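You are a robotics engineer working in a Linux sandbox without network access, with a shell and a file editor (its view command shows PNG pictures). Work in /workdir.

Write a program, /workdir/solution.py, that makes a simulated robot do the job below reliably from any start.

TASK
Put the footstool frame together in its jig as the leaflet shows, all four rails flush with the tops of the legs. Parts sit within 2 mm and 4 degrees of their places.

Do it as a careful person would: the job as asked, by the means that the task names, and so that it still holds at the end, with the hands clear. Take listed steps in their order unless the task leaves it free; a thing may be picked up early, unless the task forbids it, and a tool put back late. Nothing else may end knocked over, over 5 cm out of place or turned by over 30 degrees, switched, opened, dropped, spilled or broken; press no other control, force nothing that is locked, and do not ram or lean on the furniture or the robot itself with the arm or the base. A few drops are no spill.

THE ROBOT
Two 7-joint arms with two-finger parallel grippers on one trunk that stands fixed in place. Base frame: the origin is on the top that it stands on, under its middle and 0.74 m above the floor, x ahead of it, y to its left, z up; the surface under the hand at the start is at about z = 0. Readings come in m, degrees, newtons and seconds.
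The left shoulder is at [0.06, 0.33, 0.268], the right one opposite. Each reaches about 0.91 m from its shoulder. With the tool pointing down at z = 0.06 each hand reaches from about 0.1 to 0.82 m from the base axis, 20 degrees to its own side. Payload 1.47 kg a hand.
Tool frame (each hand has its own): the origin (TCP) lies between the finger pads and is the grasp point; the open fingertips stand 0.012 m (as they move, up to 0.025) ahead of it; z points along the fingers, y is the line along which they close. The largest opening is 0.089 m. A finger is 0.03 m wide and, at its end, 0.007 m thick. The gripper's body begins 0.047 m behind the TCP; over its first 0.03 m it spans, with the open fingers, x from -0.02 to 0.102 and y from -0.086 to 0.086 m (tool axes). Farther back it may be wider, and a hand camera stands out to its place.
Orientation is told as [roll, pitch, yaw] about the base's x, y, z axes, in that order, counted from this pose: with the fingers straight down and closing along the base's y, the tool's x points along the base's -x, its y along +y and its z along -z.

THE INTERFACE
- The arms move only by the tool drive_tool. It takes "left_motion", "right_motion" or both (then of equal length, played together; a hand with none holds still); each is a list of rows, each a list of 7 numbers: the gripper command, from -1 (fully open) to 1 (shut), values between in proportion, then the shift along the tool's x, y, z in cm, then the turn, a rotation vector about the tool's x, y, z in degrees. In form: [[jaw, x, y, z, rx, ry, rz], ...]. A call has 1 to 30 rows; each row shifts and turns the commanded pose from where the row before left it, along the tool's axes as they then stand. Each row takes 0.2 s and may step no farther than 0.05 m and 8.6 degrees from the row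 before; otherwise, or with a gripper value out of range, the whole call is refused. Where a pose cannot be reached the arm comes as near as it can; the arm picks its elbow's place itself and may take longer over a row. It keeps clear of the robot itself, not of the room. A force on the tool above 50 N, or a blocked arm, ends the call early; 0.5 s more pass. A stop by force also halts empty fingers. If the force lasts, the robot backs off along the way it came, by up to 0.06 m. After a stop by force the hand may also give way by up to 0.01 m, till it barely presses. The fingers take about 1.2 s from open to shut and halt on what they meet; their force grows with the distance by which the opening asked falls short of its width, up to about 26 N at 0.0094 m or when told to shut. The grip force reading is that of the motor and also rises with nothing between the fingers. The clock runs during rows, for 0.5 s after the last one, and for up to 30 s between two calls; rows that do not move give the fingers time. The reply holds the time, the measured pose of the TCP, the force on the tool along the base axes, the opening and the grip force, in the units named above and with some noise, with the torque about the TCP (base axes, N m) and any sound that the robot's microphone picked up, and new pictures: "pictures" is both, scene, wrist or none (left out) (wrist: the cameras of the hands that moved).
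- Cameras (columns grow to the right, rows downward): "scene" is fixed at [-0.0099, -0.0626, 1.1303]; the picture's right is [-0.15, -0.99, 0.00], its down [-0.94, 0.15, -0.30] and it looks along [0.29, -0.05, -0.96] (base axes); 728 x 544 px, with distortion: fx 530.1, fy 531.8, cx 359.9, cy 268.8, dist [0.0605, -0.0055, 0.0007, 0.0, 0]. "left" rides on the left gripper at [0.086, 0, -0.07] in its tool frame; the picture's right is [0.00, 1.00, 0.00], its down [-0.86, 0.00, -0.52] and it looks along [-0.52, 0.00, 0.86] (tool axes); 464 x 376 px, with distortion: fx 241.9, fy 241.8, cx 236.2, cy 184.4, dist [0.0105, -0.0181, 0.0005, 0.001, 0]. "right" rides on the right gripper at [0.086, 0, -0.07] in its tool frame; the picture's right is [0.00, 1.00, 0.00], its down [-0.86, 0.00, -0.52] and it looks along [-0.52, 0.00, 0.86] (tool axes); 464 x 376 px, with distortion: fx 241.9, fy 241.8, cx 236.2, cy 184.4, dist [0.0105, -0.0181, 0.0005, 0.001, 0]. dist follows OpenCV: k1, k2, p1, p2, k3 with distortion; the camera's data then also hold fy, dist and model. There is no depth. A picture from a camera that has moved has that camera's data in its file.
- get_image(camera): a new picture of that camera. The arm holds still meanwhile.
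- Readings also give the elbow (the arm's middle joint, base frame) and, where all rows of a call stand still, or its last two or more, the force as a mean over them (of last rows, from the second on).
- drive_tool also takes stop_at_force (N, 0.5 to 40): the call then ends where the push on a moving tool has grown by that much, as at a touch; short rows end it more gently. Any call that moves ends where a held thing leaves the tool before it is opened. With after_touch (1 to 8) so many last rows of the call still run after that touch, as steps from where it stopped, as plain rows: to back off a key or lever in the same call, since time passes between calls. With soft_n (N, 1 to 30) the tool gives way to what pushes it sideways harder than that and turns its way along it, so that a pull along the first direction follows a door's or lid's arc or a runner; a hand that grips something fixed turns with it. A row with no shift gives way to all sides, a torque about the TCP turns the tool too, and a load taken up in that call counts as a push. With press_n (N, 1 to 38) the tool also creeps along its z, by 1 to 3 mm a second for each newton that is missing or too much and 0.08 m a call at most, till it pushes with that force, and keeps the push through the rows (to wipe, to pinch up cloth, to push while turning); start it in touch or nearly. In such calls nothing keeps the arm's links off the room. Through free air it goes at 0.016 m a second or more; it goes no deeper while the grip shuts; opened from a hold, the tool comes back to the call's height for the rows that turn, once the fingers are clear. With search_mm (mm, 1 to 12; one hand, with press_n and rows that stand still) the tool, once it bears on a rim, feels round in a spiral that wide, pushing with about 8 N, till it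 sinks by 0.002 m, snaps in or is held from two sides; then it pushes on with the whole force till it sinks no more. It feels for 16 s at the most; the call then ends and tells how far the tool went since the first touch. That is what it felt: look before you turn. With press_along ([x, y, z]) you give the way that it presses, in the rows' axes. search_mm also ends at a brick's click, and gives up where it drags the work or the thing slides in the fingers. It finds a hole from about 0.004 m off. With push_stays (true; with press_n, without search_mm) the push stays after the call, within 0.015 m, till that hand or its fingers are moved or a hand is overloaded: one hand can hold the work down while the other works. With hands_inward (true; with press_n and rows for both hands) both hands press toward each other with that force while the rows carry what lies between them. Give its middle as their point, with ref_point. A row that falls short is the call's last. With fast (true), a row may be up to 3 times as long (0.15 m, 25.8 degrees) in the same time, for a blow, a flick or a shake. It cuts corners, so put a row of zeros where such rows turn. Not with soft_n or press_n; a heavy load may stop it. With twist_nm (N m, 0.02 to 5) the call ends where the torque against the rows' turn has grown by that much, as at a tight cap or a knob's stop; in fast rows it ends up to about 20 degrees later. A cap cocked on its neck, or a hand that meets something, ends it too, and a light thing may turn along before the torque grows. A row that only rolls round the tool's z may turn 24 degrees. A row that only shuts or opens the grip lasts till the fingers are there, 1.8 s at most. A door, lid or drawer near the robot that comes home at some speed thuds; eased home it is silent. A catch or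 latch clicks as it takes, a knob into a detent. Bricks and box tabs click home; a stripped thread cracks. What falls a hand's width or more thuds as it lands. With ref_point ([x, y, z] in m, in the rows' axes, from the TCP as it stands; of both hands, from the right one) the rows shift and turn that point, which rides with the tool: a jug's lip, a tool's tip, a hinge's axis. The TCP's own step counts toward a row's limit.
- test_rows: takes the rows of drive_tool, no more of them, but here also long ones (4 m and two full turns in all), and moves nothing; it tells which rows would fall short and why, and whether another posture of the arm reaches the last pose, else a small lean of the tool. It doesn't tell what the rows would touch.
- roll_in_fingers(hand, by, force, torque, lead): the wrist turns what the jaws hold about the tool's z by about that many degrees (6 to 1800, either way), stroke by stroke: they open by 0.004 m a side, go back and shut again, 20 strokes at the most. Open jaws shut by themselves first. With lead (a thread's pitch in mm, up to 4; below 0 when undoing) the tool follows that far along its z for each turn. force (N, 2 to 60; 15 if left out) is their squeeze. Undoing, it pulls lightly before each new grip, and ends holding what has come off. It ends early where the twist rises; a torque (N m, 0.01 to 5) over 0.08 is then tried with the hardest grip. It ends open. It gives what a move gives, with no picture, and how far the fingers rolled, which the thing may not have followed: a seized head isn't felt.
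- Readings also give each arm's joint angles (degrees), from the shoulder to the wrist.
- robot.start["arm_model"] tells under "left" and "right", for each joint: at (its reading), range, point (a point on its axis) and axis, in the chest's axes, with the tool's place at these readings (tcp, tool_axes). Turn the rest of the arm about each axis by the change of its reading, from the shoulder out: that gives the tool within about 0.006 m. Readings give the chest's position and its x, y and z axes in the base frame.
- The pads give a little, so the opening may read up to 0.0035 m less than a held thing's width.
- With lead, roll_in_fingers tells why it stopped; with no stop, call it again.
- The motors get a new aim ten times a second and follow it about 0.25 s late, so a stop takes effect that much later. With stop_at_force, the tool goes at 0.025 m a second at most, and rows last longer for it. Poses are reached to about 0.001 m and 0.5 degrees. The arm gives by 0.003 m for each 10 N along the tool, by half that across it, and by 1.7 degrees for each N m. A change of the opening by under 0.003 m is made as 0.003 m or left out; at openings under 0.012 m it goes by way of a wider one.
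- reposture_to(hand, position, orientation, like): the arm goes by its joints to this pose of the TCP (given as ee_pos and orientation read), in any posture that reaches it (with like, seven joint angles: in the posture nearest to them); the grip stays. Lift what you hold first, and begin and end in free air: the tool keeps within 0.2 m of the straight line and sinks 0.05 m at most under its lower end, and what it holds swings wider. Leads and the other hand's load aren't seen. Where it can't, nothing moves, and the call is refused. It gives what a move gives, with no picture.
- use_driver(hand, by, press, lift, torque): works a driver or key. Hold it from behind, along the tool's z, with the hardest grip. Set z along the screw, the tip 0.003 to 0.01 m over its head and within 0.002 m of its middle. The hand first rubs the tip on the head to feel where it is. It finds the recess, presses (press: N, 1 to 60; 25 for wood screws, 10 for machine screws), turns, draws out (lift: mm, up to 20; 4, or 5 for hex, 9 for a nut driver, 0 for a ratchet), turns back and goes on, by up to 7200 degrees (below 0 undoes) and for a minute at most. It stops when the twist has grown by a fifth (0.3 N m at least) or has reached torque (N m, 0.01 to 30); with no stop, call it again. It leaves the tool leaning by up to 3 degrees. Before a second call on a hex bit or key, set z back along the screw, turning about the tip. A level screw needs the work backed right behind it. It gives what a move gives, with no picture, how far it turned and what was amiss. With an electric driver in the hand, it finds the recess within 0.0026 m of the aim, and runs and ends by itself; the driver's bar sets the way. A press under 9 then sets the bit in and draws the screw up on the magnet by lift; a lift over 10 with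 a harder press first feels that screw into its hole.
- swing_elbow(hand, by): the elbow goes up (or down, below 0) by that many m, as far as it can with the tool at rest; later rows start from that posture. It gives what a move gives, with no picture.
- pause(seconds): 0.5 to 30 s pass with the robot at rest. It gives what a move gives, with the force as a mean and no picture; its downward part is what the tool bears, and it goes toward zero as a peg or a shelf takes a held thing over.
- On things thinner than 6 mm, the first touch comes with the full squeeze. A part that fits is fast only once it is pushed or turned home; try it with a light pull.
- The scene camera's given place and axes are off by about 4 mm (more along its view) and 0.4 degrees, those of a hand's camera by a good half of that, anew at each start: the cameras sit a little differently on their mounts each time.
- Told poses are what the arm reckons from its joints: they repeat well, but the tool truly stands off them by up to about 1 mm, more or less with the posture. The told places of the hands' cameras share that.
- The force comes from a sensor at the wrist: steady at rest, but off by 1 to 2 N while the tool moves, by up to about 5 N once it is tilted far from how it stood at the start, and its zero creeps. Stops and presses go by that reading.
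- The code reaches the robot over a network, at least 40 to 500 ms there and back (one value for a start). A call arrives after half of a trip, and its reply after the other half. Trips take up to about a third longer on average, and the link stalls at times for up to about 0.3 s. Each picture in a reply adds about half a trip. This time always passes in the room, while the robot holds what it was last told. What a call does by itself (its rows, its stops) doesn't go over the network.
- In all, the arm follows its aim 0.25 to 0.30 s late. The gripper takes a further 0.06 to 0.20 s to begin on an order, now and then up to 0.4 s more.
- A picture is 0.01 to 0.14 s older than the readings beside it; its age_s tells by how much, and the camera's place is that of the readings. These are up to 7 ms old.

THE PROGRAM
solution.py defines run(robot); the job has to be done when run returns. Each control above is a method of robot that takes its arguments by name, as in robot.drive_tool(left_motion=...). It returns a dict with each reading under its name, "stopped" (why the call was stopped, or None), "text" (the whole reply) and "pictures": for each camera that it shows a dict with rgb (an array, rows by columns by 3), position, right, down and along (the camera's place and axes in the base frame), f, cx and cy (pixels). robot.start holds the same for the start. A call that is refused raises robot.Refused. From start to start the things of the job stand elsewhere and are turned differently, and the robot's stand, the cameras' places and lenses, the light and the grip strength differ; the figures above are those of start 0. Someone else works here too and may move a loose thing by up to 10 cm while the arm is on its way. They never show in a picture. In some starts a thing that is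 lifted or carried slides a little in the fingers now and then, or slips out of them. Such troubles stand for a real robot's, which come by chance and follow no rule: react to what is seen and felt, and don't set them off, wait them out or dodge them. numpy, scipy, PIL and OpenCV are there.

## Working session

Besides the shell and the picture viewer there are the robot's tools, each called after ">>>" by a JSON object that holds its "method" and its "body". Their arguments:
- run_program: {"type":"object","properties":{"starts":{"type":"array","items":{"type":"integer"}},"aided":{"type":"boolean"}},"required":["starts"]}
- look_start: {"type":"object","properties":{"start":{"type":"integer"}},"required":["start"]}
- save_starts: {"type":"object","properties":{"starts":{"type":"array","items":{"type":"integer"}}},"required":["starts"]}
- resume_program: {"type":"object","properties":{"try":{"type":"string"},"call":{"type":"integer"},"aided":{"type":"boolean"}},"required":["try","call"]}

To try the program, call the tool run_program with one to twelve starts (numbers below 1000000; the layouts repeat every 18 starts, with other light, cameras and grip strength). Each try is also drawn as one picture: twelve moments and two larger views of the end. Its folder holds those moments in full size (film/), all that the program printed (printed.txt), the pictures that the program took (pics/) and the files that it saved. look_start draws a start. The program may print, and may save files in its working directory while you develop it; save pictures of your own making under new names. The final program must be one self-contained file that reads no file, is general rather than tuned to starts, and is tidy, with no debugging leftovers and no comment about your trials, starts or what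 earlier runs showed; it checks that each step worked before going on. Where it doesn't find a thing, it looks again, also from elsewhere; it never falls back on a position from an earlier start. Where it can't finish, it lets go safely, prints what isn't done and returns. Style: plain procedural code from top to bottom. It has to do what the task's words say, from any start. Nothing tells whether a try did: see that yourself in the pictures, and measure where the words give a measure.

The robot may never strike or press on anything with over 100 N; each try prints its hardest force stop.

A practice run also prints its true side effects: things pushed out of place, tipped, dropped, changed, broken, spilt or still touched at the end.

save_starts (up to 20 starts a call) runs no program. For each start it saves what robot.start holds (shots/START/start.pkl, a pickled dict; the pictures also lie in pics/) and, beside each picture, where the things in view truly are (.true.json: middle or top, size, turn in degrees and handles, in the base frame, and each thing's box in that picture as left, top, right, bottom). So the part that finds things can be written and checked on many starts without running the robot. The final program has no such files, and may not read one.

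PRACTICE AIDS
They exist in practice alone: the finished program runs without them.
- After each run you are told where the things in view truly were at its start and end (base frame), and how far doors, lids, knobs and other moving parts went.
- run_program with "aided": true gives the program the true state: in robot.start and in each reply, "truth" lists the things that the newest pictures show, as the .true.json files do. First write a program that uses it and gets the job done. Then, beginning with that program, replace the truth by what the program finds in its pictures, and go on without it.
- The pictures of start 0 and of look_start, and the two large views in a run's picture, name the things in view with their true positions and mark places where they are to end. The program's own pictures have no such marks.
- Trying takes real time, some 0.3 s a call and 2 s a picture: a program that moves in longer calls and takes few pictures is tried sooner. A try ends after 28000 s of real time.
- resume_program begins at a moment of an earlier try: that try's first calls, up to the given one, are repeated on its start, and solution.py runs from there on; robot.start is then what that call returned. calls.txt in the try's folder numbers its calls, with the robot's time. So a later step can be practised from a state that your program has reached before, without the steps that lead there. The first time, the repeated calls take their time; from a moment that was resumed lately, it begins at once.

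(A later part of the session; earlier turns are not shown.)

```bash
cd /workdir && cat src/3_vision.py
```

```text
# ---------------------------------------------------------------- pictures

MOUNT = shift(0.086, 0, -0.07) @ turn(Z, 90) @ turn(X, -31.14)
SHADE_AND_HUES = np.float32([[1 / 3, 1 / 3, 1 / 3], [2, -2, 0], [0, 1.3, -1.3]]).T


def make_view(job, hand, picture, opening):
    """A hand camera's picture with its pose and the pixels that the hand itself leaves free."""
    told = shift(*picture["position"])
    told[:3, :3] = Rotation.from_matrix(np.transpose([picture[key] for key in ("right", "down", "along")])).as_matrix()
    rgb = cv2.GaussianBlur(picture["rgb"].astype(np.float32), (0, 0), 0.6)
    tones = np.log(rgb + 10) @ SHADE_AND_HUES
    tones[..., 1:] = cv2.GaussianBlur(tones[..., 1:], (0, 0), 0.8)
    view = {"hand": hand, "lens": picture, "tool": told @ inv(MOUNT), "camera": told @ job["camera_error"][hand],
            "rgb": rgb, "tones": tones, "fingers": finger_boxes(opening), "free": np.zeros(rgb.shape[:2], np.uint8)}
    view["free"][4:-16, 4:-4] = 1
    for bounds in view["fingers"]:
        corners = project(view, moved(view["tool"], skin(bounds[None], 0.01) * [1.1, 1, 1.05]))
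        cv2.fillConvexPoly(view["free"], cv2.convexHull(corners.clip(-2000, 2000).astype(np.int32)), 0)
    field = edge_field(tones) * view["free"]
    view["edges"] = cv2.GaussianBlur(np.float32(np.dstack([field.real, field.imag])), (0, 0), 1.0)
    return view


def project(view, points):
    local = moved(inv(view["camera"]), points)
    depth = np.maximum(local[..., 2], 1e-3)
    x, y, lens = local[..., 0] / depth, local[..., 1] / depth, view["lens"]
    k1, k2, p1, p2 = lens["dist"][:4]
    square = np.minimum(x * x + y * y, 3)
    gain = 1 + k1 * square + k2 * square ** 2 + 2 * np.clip(p1 * y + p2 * x, -0.01, 0.01)
    return np.stack([lens["f"] * (x * gain + p2 * square) + lens["cx"],
                     lens["fy"] * (y * gain + p1 * square) + lens["cy"]], -1)


def sample(image, pixels, mode=cv2.INTER_LINEAR):
    return cv2.remap(image, pixels.clip(-9, 9999).astype(np.float32), None, mode)


def as_complex(vectors):
    return vectors[..., 0] + 1j * vectors[..., 1]


def edge_field(tones):
    """For each pixel the edge's normal as a squared complex number, about 1 long where the edge is clear."""
    gx, gy = (cv2.Sobel(tones, cv2.CV_32F, dx, 1 - dx, scale=1 / 8) for dx in (1, 0))
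    energy = (gx * gx + gy * gy).sum(2)
    return ((gx + 1j * gy) ** 2).sum(2) / (0.5 * energy + cv2.GaussianBlur(energy, (0, 0), 2) + 0.025 ** 2)


# ---------------------------------------------------------------- fitting edges

def in_sight(view, kind, pose):
    pixels = project(view, moved(pose, SHAPES[kind]["points"][::7]))
    return ((pixels > 0) & (pixels < view["free"].shape[::-1])).all(1).any()


def hidden(points, eye, pose, boxes, margin):
    """Which points a body hides from the eye."""
    local = moved(inv(pose), points)[:, None]
    rays = moved(inv(pose), eye[None]) - local + 1e-12
    a, b = (boxes[:, 0] - margin - local) / rays, (boxes[:, 1] + margin - local) / rays
    enter, leave = np.minimum(a, b).max(2), np.maximum(a, b).min(2)
    return ((enter < leave) & (leave > 0) & (enter < 1)).any(1)


def visible_edges(view, kind, pose, others):
    """Index, pixel and pixel step along the edge of each edge point in sight."""
    shape, eye = SHAPES[kind], view["camera"][:3, 3]
    points = moved(pose, shape["points"])
    pixels = project(view, points)
    index = np.nonzero(((pixels > 5) & (pixels < np.subtract(view["free"].shape[::-1], (6, 18)))).all(1))[0]
    bodies = [(pose, shape["boxes"], -5e-5), (view["tool"], view["fingers"], 0.0003)]
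    for body in bodies + [(at, SHAPES[other]["boxes"], 0.002) for other, at in others]:
        index = index[~hidden(points[index], eye, *body)]
    steps = project(view, points[index] + 0.005 * shape["tangents"][index] @ pose[:3, :3].T) - pixels[index]
    return index, as_complex(pixels[index]), as_complex(steps)


def clear_edges(view, kind, pose, others):
    """The edge points in sight that have no other edge close beside them, with their normals in the picture."""
    index, pixels, steps = visible_edges(view, kind, pose, others)
    along = steps / (np.abs(steps) + 1e-9)
    offsets = (pixels[None] - pixels[:, None]) / along[:, None]
    edge = SHAPES[kind]["edge"][index]
    crowded = ((np.abs(offsets.imag) < 2.2) & (np.abs(offsets.real) < 0.7 * np.abs(steps))
               & (np.abs((along[None] / along[:, None]).real) > 0.85) & (edge[None] != edge[:, None]))
    keep = ~crowded.any(1) & (np.abs(steps) > 0.7)
    if kind == "jig":
        keep &= SHAPES[kind]["points"][index, 2] > JIG_TOP - 1e-4
    return index[keep], pixels[keep], 1j * along[keep]


def find_edges(view, pixels, normals, reach):
    """Along each normal, the offset of the best edge nearby, its contrast, and which side is the brighter."""
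    offsets = np.arange(-reach - 1.5, reach + 1.6, 0.5)
    profile = 0
    for aside in (-0.8, 0, 0.8):
        spots = pixels[:, None] + normals[:, None] * (offsets + 1j * aside)
        profile = profile + sample(view["rgb"], np.dstack([spots.real, spots.imag]), cv2.INTER_CUBIC) / 3
    slope = profile[:, 2:] - profile[:, :-2]
    contrast = np.linalg.norm(slope @ (SHADE_AND_HUES * [1.7, 1.3, 1.3]), axis=2) / (profile.mean((1, 2))[:, None] + 25)
    before, here, after = contrast[:, :-2], contrast[:, 1:-1], contrast[:, 2:]
    peaks = np.where((here >= before) & (here > after), here, 0)
    best = np.arange(len(pixels)), (np.sqrt(peaks) * np.exp(-0.7 * (offsets[2:-2] / reach) ** 2)).argmax(1)
    fine = 0.25 * (before - after)[best] / np.minimum((before - 2 * here + after)[best], -1e-9)
    return offsets[2:-2][best[1]] + fine.clip(-0.5, 0.5), peaks[best], np.sign(slope[:, 1:-1].sum(2)[best])


def agreement(view, points, tangents):
    """How well the picture's edges run along the tangents at the points, from -1 to 1."""
    pixels = project(view, points)
    along = as_complex(project(view, points + 0.002 * tangents) - pixels) + 1e-9
    return -(as_complex(sample(view["edges"], pixels)) * (np.abs(along) / along) ** 2).real


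def match_scores(views, kind, poses, stride=2):
    """For each of a stack of poses near one another, how well the edges that face the cameras match the pictures."""
    points, tangents, outwards, edges = (SHAPES[kind][key][::stride] for key in ("points", "tangents", "outwards", "edge"))
    weights, scores = np.bincount(edges)[edges] ** -0.4, np.zeros(len(poses))
    for view in views:
        if in_sight(view, kind, poses[0]):
            facing = (outwards * (moved(inv(poses), view["camera"][None, :3, 3]) - points)).max(2) > 0
            scores += (facing * agreement(view, moved(poses, points), tangents @ np.swapaxes(poses[:, :3, :3], 1, 2))) @ weights
    return scores


def best_match(views, kind, poses):
    return poses[match_scores(views, kind, poses).argmax()]


def fit_edges(views, bodies, move, spreads, others=(), reaches=(3, 2, 1.5)):
    """Fit values, expected within their spreads of zero, so that the bodies, moved by move(view, values), lie on
    the pictures' edges. Returns the values, the share of edge points that found an edge, and how many are in sight.
    One more value, fitted along, is how far blur pushes every edge toward its brighter side."""
    spreads = np.append(spreads, 0.2)
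    scaled, share, count = np.zeros(len(spreads)), 0.0, 0
    nudges = np.vstack([np.zeros(len(spreads)), 1e-3 * np.eye(len(spreads))[:-1]])
    for reach in reaches:
        slopes, gaps, trusts, edges = [], [], [], []
        for view in views:
            if not any(in_sight(view, *body) for body in bodies):
                continue
            moves = np.array([move(view, values[:-1]) for values in (scaled + nudges) * spreads])
            for number, (kind, pose) in enumerate(bodies):
                rest = [(other, moves[0] @ at) for other, at in bodies if at is not pose]
                index, pixels, normals = clear_edges(view, kind, moves[0] @ pose, rest + list(others))
                if len(index) < 8:
                    continue
                offsets, contrast, brighter = find_edges(view, pixels, normals, reach)
                across = (as_complex(project(view, moved(moves @ pose, SHAPES[kind]["points"][index]))) / normals).real
                slopes.append(np.column_stack([(across[1:] - across[0]).T / 1e-3, brighter * spreads[-1]]))
                gaps.append(offsets - brighter * spreads[-1] * scaled[-1])
                trusts.append(np.clip(contrast / 0.04 - 0.7, 0, 1))
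                edges.append(SHAPES[kind]["edge"][index] + 100 * number)
        if not slopes:
            return np.zeros(len(spreads) - 1), 0.0, 0
        slopes, gaps, trusts, edges = map(np.concatenate, (slopes, gaps, trusts, edges))
        step = np.zeros(len(spreads))
        for width in reach * np.array([1, 0.7, 0.5, 0.35, 0.3, 0.3]):
            weights = trusts / (1 + ((gaps - slopes @ step) / width) ** 2) ** 2
            step = np.linalg.solve(slopes.T @ (slopes * weights[:, None]) + np.eye(len(step)),
                                   slopes.T @ (weights * gaps) - scaled)
        scaled += step
        share = np.average(trusts * (np.abs(gaps - slopes @ step) < 0.8), weights=np.bincount(edges)[edges] ** -0.4)
        count = len(gaps)
    return (scaled * spreads)[:-1], share, count


def about(frame, values):
    """A small move, told in a frame, as it acts in the base frame."""
    return frame @ twist(values) @ inv(frame)


def refine(views, kind, pose, spreads, others=(), reaches=(3, 2, 1.5), frame=None):
    """A pose fitted to the pictures, with its share and count of edge points. The spreads hold in the frame given,
    or else along the base's axes at the pose."""
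    frame = shift(*pose[:3, 3]) if frame is None else frame
    values, share, count = fit_edges(views, [(kind, pose)], lambda _, change: about(frame, change), spreads, others, reaches)
    return about(frame, values) @ pose, share, count


ON_TABLE = (0.005, 0.005, 0.0005, 0.05, 0.05, 4)


def locate(job, view):
    """Correct a view's pose so that the jig and what sits in it appear where they are known to be."""
    fixed = [("jig", job["jig"])] + [(part["kind"], part["pose"]) for part in job["parts"] if part["state"] == "seated"]
    others = [(part["kind"], part["pose"]) for part in job["parts"] if part["state"] in ("loose", "held")]
    values, share, count = fit_edges([view], fixed, lambda _, change: inv(about(view["tool"], change)),
                                     (0.001, 0.001, 0.001, 0.1, 0.1, 0.15), others)
    if share < 0.5 or count < 40:
        return False
    correction = about(view["tool"], values)
    view["tool"], view["camera"] = correction @ view["tool"], correction @ view["camera"]
    note('locate', (values * [1e3, 1e3, 1e3, 1, 1, 1]).round(2), round(share, 2), count)  # dev
    return True


def bodies_of(job, but):
    """Kind and pose of all known things that may hide the given one."""
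    bodies = [(kind, job[kind]) for kind in ("jig", "leaflet") if job[kind] is not None and kind != but]
    return bodies + [(part["kind"], part["pose"]) for part in job["parts"] if part is not but and part["state"] != "lost"]


# ---------------------------------------------------------------- finding things on the table

CELL = 0.003


def level_map(views, height, area, channels=slice(3)):
    """The edges of all views drawn onto a level plane, where only those at that height agree."""
    xs, ys = (np.arange(low, high, CELL) for low, high in area.T)
    grid = np.dstack(np.broadcast_arrays(xs[None], ys[:, None], height))
    total, weight = 0, 0.5
    for view in views:
        pixels = project(view, grid)
        free = cv2.erode(sample(view["free"], pixels, cv2.INTER_NEAREST), np.ones((3, 3)))
        trust = free * np.minimum(1, 0.5 / np.linalg.norm(grid - view["camera"][:3, 3], axis=2)) ** 3
        total = total + edge_field(sample(view["tones"], pixels)[..., channels]) * trust
        weight = weight + trust
    return (total / weight).astype(np.complex64)


def guesses(field, area, kind, rest, yaws, count, side=1):
    """The poses at which the outline of a shape's top (side 1) or bottom (side -1) best matches a level map."""
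    shape = SHAPES[kind]
    points, tangents = moved(rest, shape["points"]), shape["tangents"] @ rest[:3, :3].T
    top = side * points[:, 2] > (side * points[:, 2]).max() - 1e-4
    weights = np.bincount(shape["edge"][top])[shape["edge"][top]] ** -0.4
    size = [fft.next_fast_len(length + 75) for length in field.shape]
    spectrum = fft.fft2(field, size)
    best, best_yaw = np.zeros(field.shape, np.float32), np.zeros(field.shape)
    for yaw in yaws:
        spin = np.exp(1j * np.radians(yaw))
        cells = np.round(as_complex(points[top]) * spin / CELL)
        pattern = np.zeros(size, np.complex64)
        np.add.at(pattern, (cells.imag.astype(int), cells.real.astype(int)),
                  (1j * as_complex(tangents[top]) * spin) ** 2 * weights / weights.sum())
        score = fft.ifft2(spectrum * fft.fft2(pattern).conj()).real[:len(field), :field.shape[1]]
        best_yaw[score > best] = yaw
        best = np.maximum(best, score)
    rows, columns = np.nonzero((best == cv2.dilate(best, np.ones((7, 7)))) & (best > 0.1))
    order = np.argsort(-best[rows, columns])[:count]
    return [shift(*(area[0] + CELL * np.array([column, row]))) @ turn(Z, best_yaw[row, column]) @ rest
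            for row, column in zip(rows[order], columns[order])]


def find_jig(job, views):
    """Find the jig, and with it how each camera sits on its mount."""
    def move(view, values):
        error = values[6:12] if view["hand"] == "left" else values[12:]
        return inv(about(view["camera"], error)) @ about(guess, values)

    spreads = ON_TABLE + (0.002, 0.002, 0.003, 0.2, 0.2, 0.25) * 2
    for guess in guesses(level_map(views, JIG_TOP, TABLE), TABLE, "jig", np.eye(4), np.arange(-90, 90, 2.5), 3):
        values, share, count = fit_edges(views, [("jig", guess)], move, spreads, reaches=(4, 3, 2, 1.5))
        if share > 0.6 and count > 500:
            job["jig"] = guess @ twist(values)
            job["camera_error"] = {"left": twist(values[6:12]), "right": twist(values[12:])}
            for view in views:
                view["camera"] = view["camera"] @ job["camera_error"][view["hand"]]
            note('jig', show(job["jig"]), round(share, 2), *map(show, job["camera_error"].values()))  # dev
            return


def find_leaflet(views):
    """The leaflet's board, from its lower edge and then its two sloping sides."""
    field, rest = level_map(views, 0.005, TABLE, slice(1, 3)), shift(z=0.005) @ turn(Y, LEAFLET_LEAN)
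    slides = np.array([shift(x, y) @ turn(Z, yaw) @ rest for y in steps(0.09, 0.004)
                       for x in steps(0.003, 0.003) for yaw in steps(0.7, 0.7)])
    fits = [refine(views, "leaflet", best_match(views, "leaflet", guess @ slides), ON_TABLE)
            for guess in guesses(field, TABLE, "leaflet", np.eye(4), np.arange(-40, 41, 1.5), 5, side=-1)]
    pose, share, count = max(fits, key=lambda fit: fit[1] ** 2 * fit[2], default=(None, 0, 0))
    note('leaflet', show(pose), round(share, 2), count)  # dev
    return pose if share > 0.6 and count > 150 else None


BEHIND_LEAFLET = box((0, 0.2), (-0.2, 0.2), (-0.1, 0.3))[None]


def steps(limit, step):
    """Values from -limit to limit, the smallest first."""
    return sorted(np.arange(-round(limit / step), round(limit / step) + 1) * step, key=abs)


def unexplained(view, bodies):
    """The view without the edges of the known things."""
    known = np.zeros_like(view["free"])
    for kind, pose in bodies:
        if kind == "leaflet":
            corners = project(view, moved(pose, SHAPES[kind]["points"]))
            cv2.fillConvexPoly(known, cv2.convexHull(corners.clip(-2000, 2000).astype(np.int32)), 1)
        _, pixels, along = visible_edges(view, kind, pose, [body for body in bodies if body[1] is not pose])
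        ends = np.stack([pixels - 0.6 * along, pixels + 0.6 * along], 1)
        cv2.polylines(known, np.dstack([ends.real, ends.imag]).round().astype(np.int32), False, 1)
    free = view["free"] * (1 - cv2.dilate(known, np.ones((5, 5))))
    return dict(view, free=free, edges=view["edges"] * free[..., None])


def straight_edges(view):
    """The straight edges of a picture, each as the rays from the camera through its two ends."""
    found, lens = [np.array([[[0, 0], [99, 0]]], np.float32)], view["lens"]
    for tones, gain in zip(np.moveaxis(view["tones"], 2, 0), (90, 250, 250)):
        lines = cv2.createLineSegmentDetector().detect(np.uint8(np.clip(128 + gain * (tones - np.median(tones)), 0, 255)))[0]
        found += [] if lines is None else [lines.reshape(-1, 2, 2)]
    ends = np.concatenate(found)
    free = sample(view["free"], np.linspace(ends[:, 0], ends[:, 1], 9), cv2.INTER_NEAREST).mean(0)
    matrix = np.array([[lens["f"], 0, lens["cx"]], [0, lens["fy"], lens["cy"]], [0, 0, 1]])
    flat = cv2.undistortPoints(ends.reshape(-1, 1, 2), matrix, np.array(lens["dist"])).reshape(-1, 2, 2)
    rays = np.dstack([flat, np.ones((len(flat), 2))]) @ view["camera"][:3, :3].T
    return rays[(free > 0.5) & (np.linalg.norm(ends[:, 1] - ends[:, 0], axis=1) > 16)]


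def crossed_edges(eyes, rays):
    """Ends of the lines over the table that a straight edge of one picture and one of another may both show."""
    planes = [np.cross(ends[:, 0], ends[:, 1]) for ends in rays]
    planes = [normals / np.linalg.norm(normals, axis=1, keepdims=True) for normals in planes]
    hits = [eyes[a] + rays[a][:, None] * ((planes[b] @ (eyes[b] - eyes[a]))[:, None]
                                          / (np.einsum("iek,jk->ije", rays[a], planes[b]) + 1e-12))[..., None]
            for a, b in ((0, 1), (1, 0))]
    ends = np.concatenate([hits[0], np.swapaxes(hits[1], 0, 1)], 2)
    over_table = ((ends > [*TABLE[0], -0.005]) & (ends < [*TABLE[1], 0.26])).all((2, 3)) & (ends[..., 2].max(2) > 0.006)
    ends = ends[over_table & (np.abs(planes[0] @ planes[1].T) < 0.97)]
    order = np.einsum("nek,nk->ne", ends, ends[:, 1] - ends[:, 0]).argsort(1)
    ends = np.take_along_axis(ends, order[..., None], 1)[order[:, 0] // 2 != order[:, 1] // 2]
    shared, whole = (np.linalg.norm(ends[:, a] - ends[:, b], axis=1) for a, b in ((1, 2), (0, 3)))
    return ends[(shared > 0.03) & (shared > 0.4 * whole) & (whole > 0.06) & (whole < 0.3)][:, [0, 3]]


def lines_in_space(job, views, count):
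    """Frames with x along the straight edges over the table on which the views agree best."""
    edges = [(view["camera"][:3, 3], straight_edges(view)) for view in views]
    ends = np.concatenate([crossed_edges(*zip(a, b)) for a, b in itertools.combinations(edges, 2)])
    ends = ends[np.abs(ends[..., 1] - job["jig"][1, 3] + 0.08).max(1) < 0.69]
    for arm in job["arms"].values():
        ends = ends[np.linalg.norm(ends.mean(1)[:, :2] - arm["points"][0, :2], axis=1) > 0.08][:32000]
    if len(ends) == 0:
        return
    points, lengths = np.linspace(ends[:, 0], ends[:, 1], 10, axis=1), np.linalg.norm(ends[:, 1] - ends[:, 0], axis=1)
    along = (ends[:, 1] - ends[:, 0]) / lengths[:, None]
    seen = sum(agreement(view, points, along[:, None]).mean(1) for view in views)
    shown = sum(sample(view["free"], project(view, points), cv2.INTER_NEAREST).mean(1) for view in views)
    scores = seen / (shown + 3) * lengths ** 0.25
    for _ in range(count):
        best = scores.argmax()
        frame = shift(*ends[best].mean(0))
        frame[:3, :3] = Rotation.align_vectors(along[[best]], X[None])[0].as_matrix()
        local = moved(inv(frame), ends)
        scores[(np.linalg.norm(local[..., 1:], axis=2).max(1) < 0.009) & (np.abs(local[..., 0].mean(1)) < 0.1)] = -1
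        yield frame


LENGTHWISE = {"leg": (turn(Y, 90), turn(Y, -90)), "long": (np.eye(4), turn(X, 180)), "short": (np.eye(4), turn(X, 180))}


def fits_in(kind, poses, bodies):
    """Which poses keep a part over the table and out of the known things."""
    cloud = moved(poses, skin(SHAPES[kind]["bounds"][None] + [[0.004], [-0.004]], 0.02))
    free = cloud[..., 2].min(-1) > -0.001
    for other, at in bodies:
        boxes = BEHIND_LEAFLET if other == "leaflet" else SHAPES[other]["boxes"]
        free &= inside(boxes, moved(inv(at), cloud)).mean(-1) < 0.04
    return free


def parts_on_line(views, kinds, line, bodies):
    """The likely kinds and poses of a part that has one of its long edges on a line."""
    found = []
    for kind in kinds:
        lying = LENGTHWISE[kind]
        _, wide, high = size_along(kind, lying[0][:3, :3].T) / 2
        rolls = np.array([line @ turn(X, roll) @ shift(0, side * wide, high) for roll in range(0, 360, 10)
                          for side in ((1,) if kind == "leg" else (1, -1))])
        scores = np.max([match_scores(views, kind, rolls @ way, 5) for way in lying], axis=0)
        scores[moved(rolls @ lying[0], SHAPES[kind]["points"][::5])[..., 2].min(1) < -0.02] = -1
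        poses = np.array([roll @ shift(slide) @ way for roll in rolls[np.argsort(-scores)[:2]] for way in lying
                          for slide in steps(0.075, 0.003)])
        scores = match_scores(views, kind, poses, 3) * fits_in(kind, poses, bodies)
        found.append((scores.max(), kind, poses[scores.argmax()]))
    return [(kind, pose) for score, kind, pose in found if score > 0.55 * max(1, *(rival[0] for rival in found))]


def best_slide(views, kind, pose):
    """The pose slid along the part, and perhaps turned over, to where it matches best."""
    lying = LENGTHWISE[kind]
    return best_match(views, kind, np.array([pose @ inv(lying[0]) @ shift(slide) @ way
                                             for way in lying for slide in steps(0.021, 0.0015)]))


def settled(views, kind, pose, bodies):
    """A guess at a part's pose fitted to the views, and how well it then shows. If it shows about as well resting
    on the table, it is taken to do so."""
    pose, share, count = refine(views, kind, pose, (0.004, 0.004, 0.004, 4, 4, 4), bodies, (4, 3, 2))
    if share < 0.3:
        return 0.0, kind, pose
    pose, share, count = refine(views, kind, best_slide(views, kind, pose), (0.002, 0.002, 0.002, 2, 2, 2), bodies)
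    up = np.eye(3)[np.abs(pose[2, :3]).argmax()]
    up *= np.sign(pose[2, :3] @ up)
    level = shift(*pose[:2, 3], size_along(kind, up) / 2)
    level[:3, :3] = Rotation.align_vectors(Z[None], (pose[:3, :3] @ up)[None])[0].as_matrix() @ pose[:3, :3]
    if np.linalg.norm(moved(level - pose, SHAPES[kind]["points"]), axis=1).max() < 0.015:
        level = refine(views, kind, level, ON_TABLE, bodies, (5, 3, 2))[0]
        level, level_share, _ = refine(views, kind, level if kind == "leg" else best_slide(views, kind, level), ON_TABLE, bodies)
        if level_share > share - 0.04:
            pose, share = level, level_share
    return share * count / (count + 40), kind, pose


def missing_kinds(job):
    return [kind for kind in COUNT if sum(part["kind"] == kind for part in job["parts"]) < COUNT[kind]]


def find_parts(job, views):
    """Add the missing parts to the job's, however they stand, lie or lean, the plainest first."""
    known = None
    while missing_kinds(job) and known != len(job["parts"]):
        known, bodies = len(job["parts"]), bodies_of(job, None)
        rest = [unexplained(view, bodies) for view in views]
        tries = [guess for line in lines_in_space(job, rest, 24) for guess in parts_on_line(rest, missing_kinds(job), line, bodies)]
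        if "leg" in missing_kinds(job):
            tops = level_map(rest, LEG_HEIGHT, TABLE)
            tries += [("leg", pose) for pose in guesses(tops, TABLE, "leg", shift(z=LEG_HEIGHT / 2), range(0, 90, 6), 8)]
        fits = [settled(views, kind, pose, bodies) for k, (kind, pose) in enumerate(tries)
                if not any(other == kind and close(at, pose, 0.004, 8) for other, at in tries[:k])]
        fits.sort(key=lambda fit: -fit[0])
        for share, kind, pose in fits:
            if share > 0.3: note('   guess', kind, show(pose), round(share, 2))  # dev
            if share > max(0.48, fits[0][0] - 0.15) and kind in missing_kinds(job) and fits_in(kind, pose, bodies_of(job, None)):
                job["parts"].append({"kind": kind, "pose": pose, "state": "loose"})
                note('found', kind, show(pose), round(share, 2))  # dev
```

```bash
cd /workdir && cat src/4_plan.py
```

```text
# ---------------------------------------------------------------- choosing moves

PARK = (-30, 0.27, 0.42)
SYMMETRY = {"leg": (0, 90, 180, 270), "long": (0, 180), "short": (0, 180)}
BACK_OFF = 0.075


def parts_in(job, state, kind=None):
    return [part for part in job["parts"] if part["state"] == state and kind in (None, part["kind"])]


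def seats(job, kind):
    """Where the parts of a kind belong."""
    across, along, level = NOTCH_AT["short"], NOTCH_AT["long"], FRAME_TOP - RAIL_HEIGHT / 2
    places = {"leg": [shift(x, y, FRAME_TOP - LEG_HEIGHT / 2) for x in (across, -across) for y in (-along, along)],
              "long": [shift(x, 0, level) @ turn(Z, 90) for x in (across, -across)],
              "short": [shift(0, y, level) for y in (-along, along)]}
    return [job["jig"] @ place for place in places[kind]]


def open_seats(job, kind):
    return [seat for seat in seats(job, kind)
            if all(apart(seat, part["pose"])[0] > 0.03 for part in parts_in(job, "seated", kind))]


def size_along(kind, directions):
    return np.diff(SHAPES[kind]["bounds"], axis=0)[0] @ np.abs(directions).round()


def outline(part):
    return moved(part["pose"], skin(SHAPES[part["kind"]]["boxes"], 0.006))


def on_jig(job, part):
    return (np.abs(moved(inv(job["jig"]), outline(part))[:, :2]) < SHAPES["jig"]["bounds"][1, :2] - 0.002).all(1).any()


def free_above(part, others):
    """Whether a part can rise from its pose, or come down to it, without meeting the other parts."""
    cloud = outline(part)[None] + np.arange(0.004, 0.2, 0.007)[:, None, None] * Z
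    return not any(inside(SHAPES[other["kind"]]["boxes"] + [[0.002], [-0.002]], moved(inv(other["pose"]), cloud)).any()
                   for other in others if other is not part and apart(other["pose"], part["pose"])[0] < 0.35)


def grasps(kind, pose, seating):
    """Ways to take a part from above: the tool's pose on it, and a cost. Those for seating are deep, nearly along
    the part's upright axis, and keep a rail's nearer end in the camera's sight."""
    found = []
    for (top, side), sign in itertools.product(itertools.permutations(range(3), 2), (1, -1)):
        up, closing, frame = sign * np.eye(3)[top], np.eye(3)[side], np.eye(4)
        frame[:3, :3] = np.column_stack([np.cross(closing, up), closing, up])
        length, width, tall = size_along(kind, frame[:3, :3])
        if width > 0.06 or pose[2, :3] @ up < 0.5 or seating and up[2] < 1:
            continue
        if tall > 0.1:
            offsets, depths = [0], [0.049]
        elif seating:
            offsets, depths = [0.04, 0.055] if kind == "long" else [0.028], [0.03]
        else:
            offsets, depths = np.linspace(-1, 1, 7) * (length / 2 - 0.02), [0.03, 0.0085][:1 + (tall > 0.02)]
        fingers = finger_boxes(width)
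        tips, body = skin(fingers[:1], 1), skin(np.vstack([PALM, fingers[[3, 7]]]), 0.01)
        for yaw, offset, depth, pitch in itertools.product((0, 180), offsets, depths, steps(15 if seating else 45, 15)):
            tool = frame @ turn(Z, yaw) @ shift(-offset, 0, tall / 2) @ turn(Y, pitch) @ DOWN
            reach = tall / 2 - (moved(inv(frame) @ tool, tips)[:, 2]).min()
            tool = shift(*up * (reach - min(depth, tall - 0.003))) @ tool
            if (pose @ tool)[2, 2] < -0.4 and distance_to_box(moved(tool, body), SHAPES[kind]["bounds"]).min() > 0.004:
                found.append((tool, abs(pitch) / 15 + 20 * abs(offset) + 3 * (depth < 0.01)))
    return found


def gripped_width(kind, grasp):
    return size_along(kind, grasp[:3, 1])


def effort(job, hand, tools, opening, skip=(), lift=0.15):
    """For each tool pose, how hard it is to come in, work there and lift away; infinite where it can't be done."""
    tools, points = np.array(tools).reshape(-1, 4, 4), hand_points(opening)
    cost, backed = np.zeros(len(tools)), tools @ shift(z=-BACK_OFF)
    for poses in (tools, tools @ shift(z=-0.03), backed, raised(tools, lift / 3), raised(tools, lift), raised(backed, lift / 2)):
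        left = np.nonzero(np.isfinite(cost))[0]
        if len(left):
            joints, reached = postures(job["arms"][hand], poses[left])
            room = room_for_points(job, hand, poses[left], points, skip)
            arm_room = room_for_arm(job, hand, joints, points)
            spare = np.degrees(np.abs(joints[..., None] - job["arms"][hand]["limits"]).min(2))
            spare = np.minimum(spare[:, :6].min(1), 170 - np.degrees(np.abs(joints[:, 6])))
            here = (0.012 / np.maximum(room, 1e-4) + 0.01 / np.maximum(arm_room, 1e-4) + 20 / (np.abs(spare) + 3)
                    + np.degrees(np.abs(joints[:, 6])) / 200 + np.linalg.norm(poses[left, :3, 3] - job["arms"][hand]["points"][0], axis=1) * 3)
            cost[left] = np.maximum(cost[left], np.where(reached & (room > 0.002) & (arm_room > 0.004) & (spare > 0.5), here, np.inf))
    return cost


def with_hands_parked(job):
    return dict(job, reading={**job["reading"], **job["parked"]})


def ways_to_take(job, part, seating):
    """The ways in which either hand can take a part, each with the opening to come down with, the easiest first."""
    found, ways = {}, grasps(part["kind"], part["pose"], seating)
    widths = np.array([gripped_width(part["kind"], grasp) for grasp, _ in ways])
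    for hand, width, (spare, extra) in itertools.product(HANDS, set(widths), ((0.02, 0.0), (0.011, 0.5), (0.006, 1.5))):
        index = np.nonzero(widths == width)[0]
        for k, cost in zip(index, effort(job, hand, [part["pose"] @ ways[k][0] for k in index], width + spare, [part])):
            if cost + extra + ways[k][1] < found.get((hand, k), {"cost": np.inf})["cost"]:
                found[hand, k] = {"cost": cost + extra + ways[k][1], "hand": hand, "part": part, "grasp": ways[k][0],
                                  "opening": width + spare}
    return sorted(found.values(), key=lambda move: move["cost"])


def best_seat(job, hand, part, grasp):
    """The open seat, turned as suits the hand best with this grasp, and its cost. Far seats are filled first."""
    kind, others = part["kind"], [other for other in parts_in(job, "loose") if other is not part]
    places = [seat @ turn(Z, yaw) for seat in open_seats(job, kind) for yaw in SYMMETRY[kind]]
    costs = effort(job, hand, [place @ grasp for place in places], gripped_width(kind, grasp) + 0.015, [part], lift=0.08)
    for k, place in enumerate(places):
        costs[k] -= 6 * min((apart(place, other["pose"])[0] for other in others if other["kind"] == kind), default=0)
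        if not free_above({"kind": kind, "pose": place}, [other for other in others if on_jig(job, other)]):
            costs[k] = np.inf
    return places[costs.argmin()], costs.min()


def seating_moves(job, part):
    """Ways to take a loose part and seat it directly."""
    moves = []
    for move in ways_to_take(job, part, seating=True):
        if sum(other["hand"] == move["hand"] for other in moves) < 2:
            move["cost"] += best_seat(job, move["hand"], part, move["grasp"])[1] + 6 * apart(part["pose"], job["jig"])[0]
            moves += [move] if np.isfinite(move["cost"]) else []
    return moves


def spots_for(job, hand, part, grasp, rest):
    """Free spots of the table on which a hand can put a part down, turned as told, with this grasp; the easiest first."""
    kind = part["kind"]
    if (rest @ grasp)[2, 2] > -0.3:
        return []
    spots = np.array([shift(x, job["jig"][1, 3] + y, size_along(kind, rest[2, :3]) / 2) @ turn(Z, yaw) @ rest
                      for yaw in range(0, 360, 45) for x in np.arange(0.13, 0.54, 0.05) for y in steps(0.55, 0.05)])
    cloud = moved(spots, skin(SHAPES[kind]["bounds"][None], 0.03))
    room = np.min([distance_to_box(moved(inv(pose), cloud), bounds).min(1) for pose, bounds in obstacles(job, [part])], axis=0)
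    on_table = (np.abs(cloud[..., :2] - [0.335, job["jig"][1, 3]]) < [0.285, 0.57]).all((1, 2))
    costs = np.where((room > 0.035) & on_table, 0.1 / np.maximum(room, 0.01) + 4 * np.linalg.norm(spots[:, :2, 3] - part["pose"][:2, 3], axis=1), np.inf)
    best = np.argsort(costs)[:min(250, np.isfinite(costs).sum())]
    costs = costs[best] + effort(job, hand, spots[best] @ grasp, gripped_width(kind, grasp) + 0.02, [part])
    return spots[best][np.argsort(costs)[:np.isfinite(costs).sum()]]


def standing_moves(job, part):
    """Ways to take a loose part by any grasp and stand it where it can be taken for seating."""
    for move in [move for move in ways_to_take(job, part, seating=False) if move["grasp"][2, 2] < -0.3][:10]:
        for spot in spots_for(job, move["hand"], part, move["grasp"], np.eye(4))[:10]:
            there = dict(part, pose=spot, state="loose")
            if ways_to_take(dict(job, parts=[there if one is part else one for one in job["parts"]]), there, seating=True):
                yield dict(move, spot=spot)
                break


def any_spots(job, hand, part, grasp):
    """Free spots for a part: upright if the grasp allows, else on a side."""
    sides = [turn(X, 90), turn(X, -90)] + ([turn(Y, 90), turn(Y, -90)] if part["kind"] == "leg" else [turn(X, 180)])
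    for rest in [np.eye(4)] + sorted(sides, key=lambda side: (side @ grasp)[2, 2]):
        yield from spots_for(job, hand, part, grasp, rest)[:4]


def clearing_moves(job, part):
    """Ways to move a part to a free spot."""
    for move in ways_to_take(job, part, seating=False)[:6]:
        for spot in itertools.islice(any_spots(job, move["hand"], part, move["grasp"]), 1):
            yield dict(move, spot=spot)


def with_hand_at(job, hand, joints, opening):
    return dict(job, reading={**job["reading"], hand + "_joint angles": np.degrees(joints), hand + "_gripper_width": opening})


def best_meeting(job, giver, part, grasp):
    """A pose in the air, low over free table if may be, at which the other hand can take a part over with a grasp
    for seating, and that grasp."""
    taker, kind, width = other_hand(giver), part["kind"], gripped_width(part["kind"], grasp)
    seconds = [second for second, _ in grasps(kind, np.eye(4), seating=True) if abs(second[2, 2]) > 0.99
               and np.linalg.norm((second - grasp)[:3, 3]) > 0.06 and best_seat(job, taker, part, second)[1] < np.inf]
    turns = [turn(Z, yaw) @ turn(Y, tilt) @ turn(X, roll) @ turn(Y, 90 * (kind == "leg")) for yaw in range(0, 360, 30)
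             for tilt in ((-45, -90) if kind == "leg" else (0,)) for roll in range(0, 360, 90 if kind == "leg" else 15)]
    leans = np.array([max((pose @ grasp)[2, 2], -pose[2, 2]) for pose in turns])
    poses = np.array([shift(x, y, z) @ pose for pose, lean in zip(turns, leans) if lean < leans.min() + 0.15
                      for x in (0.28, 0.4) for y in steps(0.42, 0.07) for z in (0.09, 0.15, 0.24, 0.34)])
    room = room_for_points(job, giver, poses, skin(SHAPES[kind]["bounds"][None], 0.03), [part])
    over_jig = distance_to_box(moved(inv(job["jig"]), poses[:, :3, 3] * [1, 1, 0]), SHAPES["jig"]["bounds"]) < 0.1
    way = np.linalg.norm(poses[:, :2, 3] - part["pose"][:2, 3], axis=1)
    costs = np.where(room > 0.03, 15 * poses[:, 2, 3] + 5 * over_jig + 12 * way, np.inf)
    costs[room > 0.03] += effort(job, giver, poses[room > 0.03] @ grasp, width + 0.03, [part], lift=0.0)
    best = np.argsort(costs)[:min(500, np.isfinite(costs).sum())]
    options = [(cost, pose, second) for second in seconds for pose, cost in zip(
        poses[best], costs[best] + effort(job, taker, poses[best] @ second, gripped_width(kind, second) + 0.03, [part], lift=0.0))]
    for cost, pose, second in sorted(options, key=lambda option: option[0])[:30]:
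        there = with_hand_at(job, giver, postures(job["arms"][giver], [pose @ grasp])[0][0], width + 0.02)
        if np.isfinite(cost + effort(there, taker, [pose @ second], gripped_width(kind, second) + 0.025, [part], lift=0.0)[0]):
            return pose, second
    return None


def passing_moves(job, part):
    """Ways to take a loose part and turn it upright by passing it to the other hand."""
    moves = [move for move in ways_to_take(job, part, seating=False) if np.linalg.norm(move["grasp"][:3, 3]) > 0.04]
    for move in moves[:8]:
        meeting = best_meeting(job, move["hand"], part, move["grasp"])
        if meeting is not None:
            yield dict(move, meeting=meeting)


def possible_moves(job, kind):
    """Moves toward seating one more part of a kind, parts that lie in the jig's way going first: directly, else by
    way of a better place or grasp, else by first taking away a neighbour."""
    job = with_hands_parked(job)
    strays = [part for part in parts_in(job, "loose") if on_jig(job, part)]
    for wanted in (strays, [part for part in parts_in(job, "loose", kind) if not on_jig(job, part)]):
        free = [part for part in wanted if free_above(part, job["parts"])]
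        due = [part for part in free if part["kind"] == kind]
        yield from sorted((move for part in due for move in seating_moves(job, part)), key=lambda move: move["cost"])
        for moves, parts in ((standing_moves, due), (passing_moves, due), (clearing_moves, free)):
            for part in parts:
                yield from moves(job, part)
        gaps = [(min(distance_to_box(moved(inv(other["pose"]), outline(part)), SHAPES[other["kind"]]["bounds"]).min()
                     for part in wanted) + 0.03 * (other["state"] == "seated"), other)
                for other in job["parts"] if wanted and not any(other is part for part in wanted)]
        for gap, other in sorted(gaps, key=lambda entry: entry[0]):
            if gap < 0.09 and free_above(other, job["parts"]):
                yield from clearing_moves(job, other)
```

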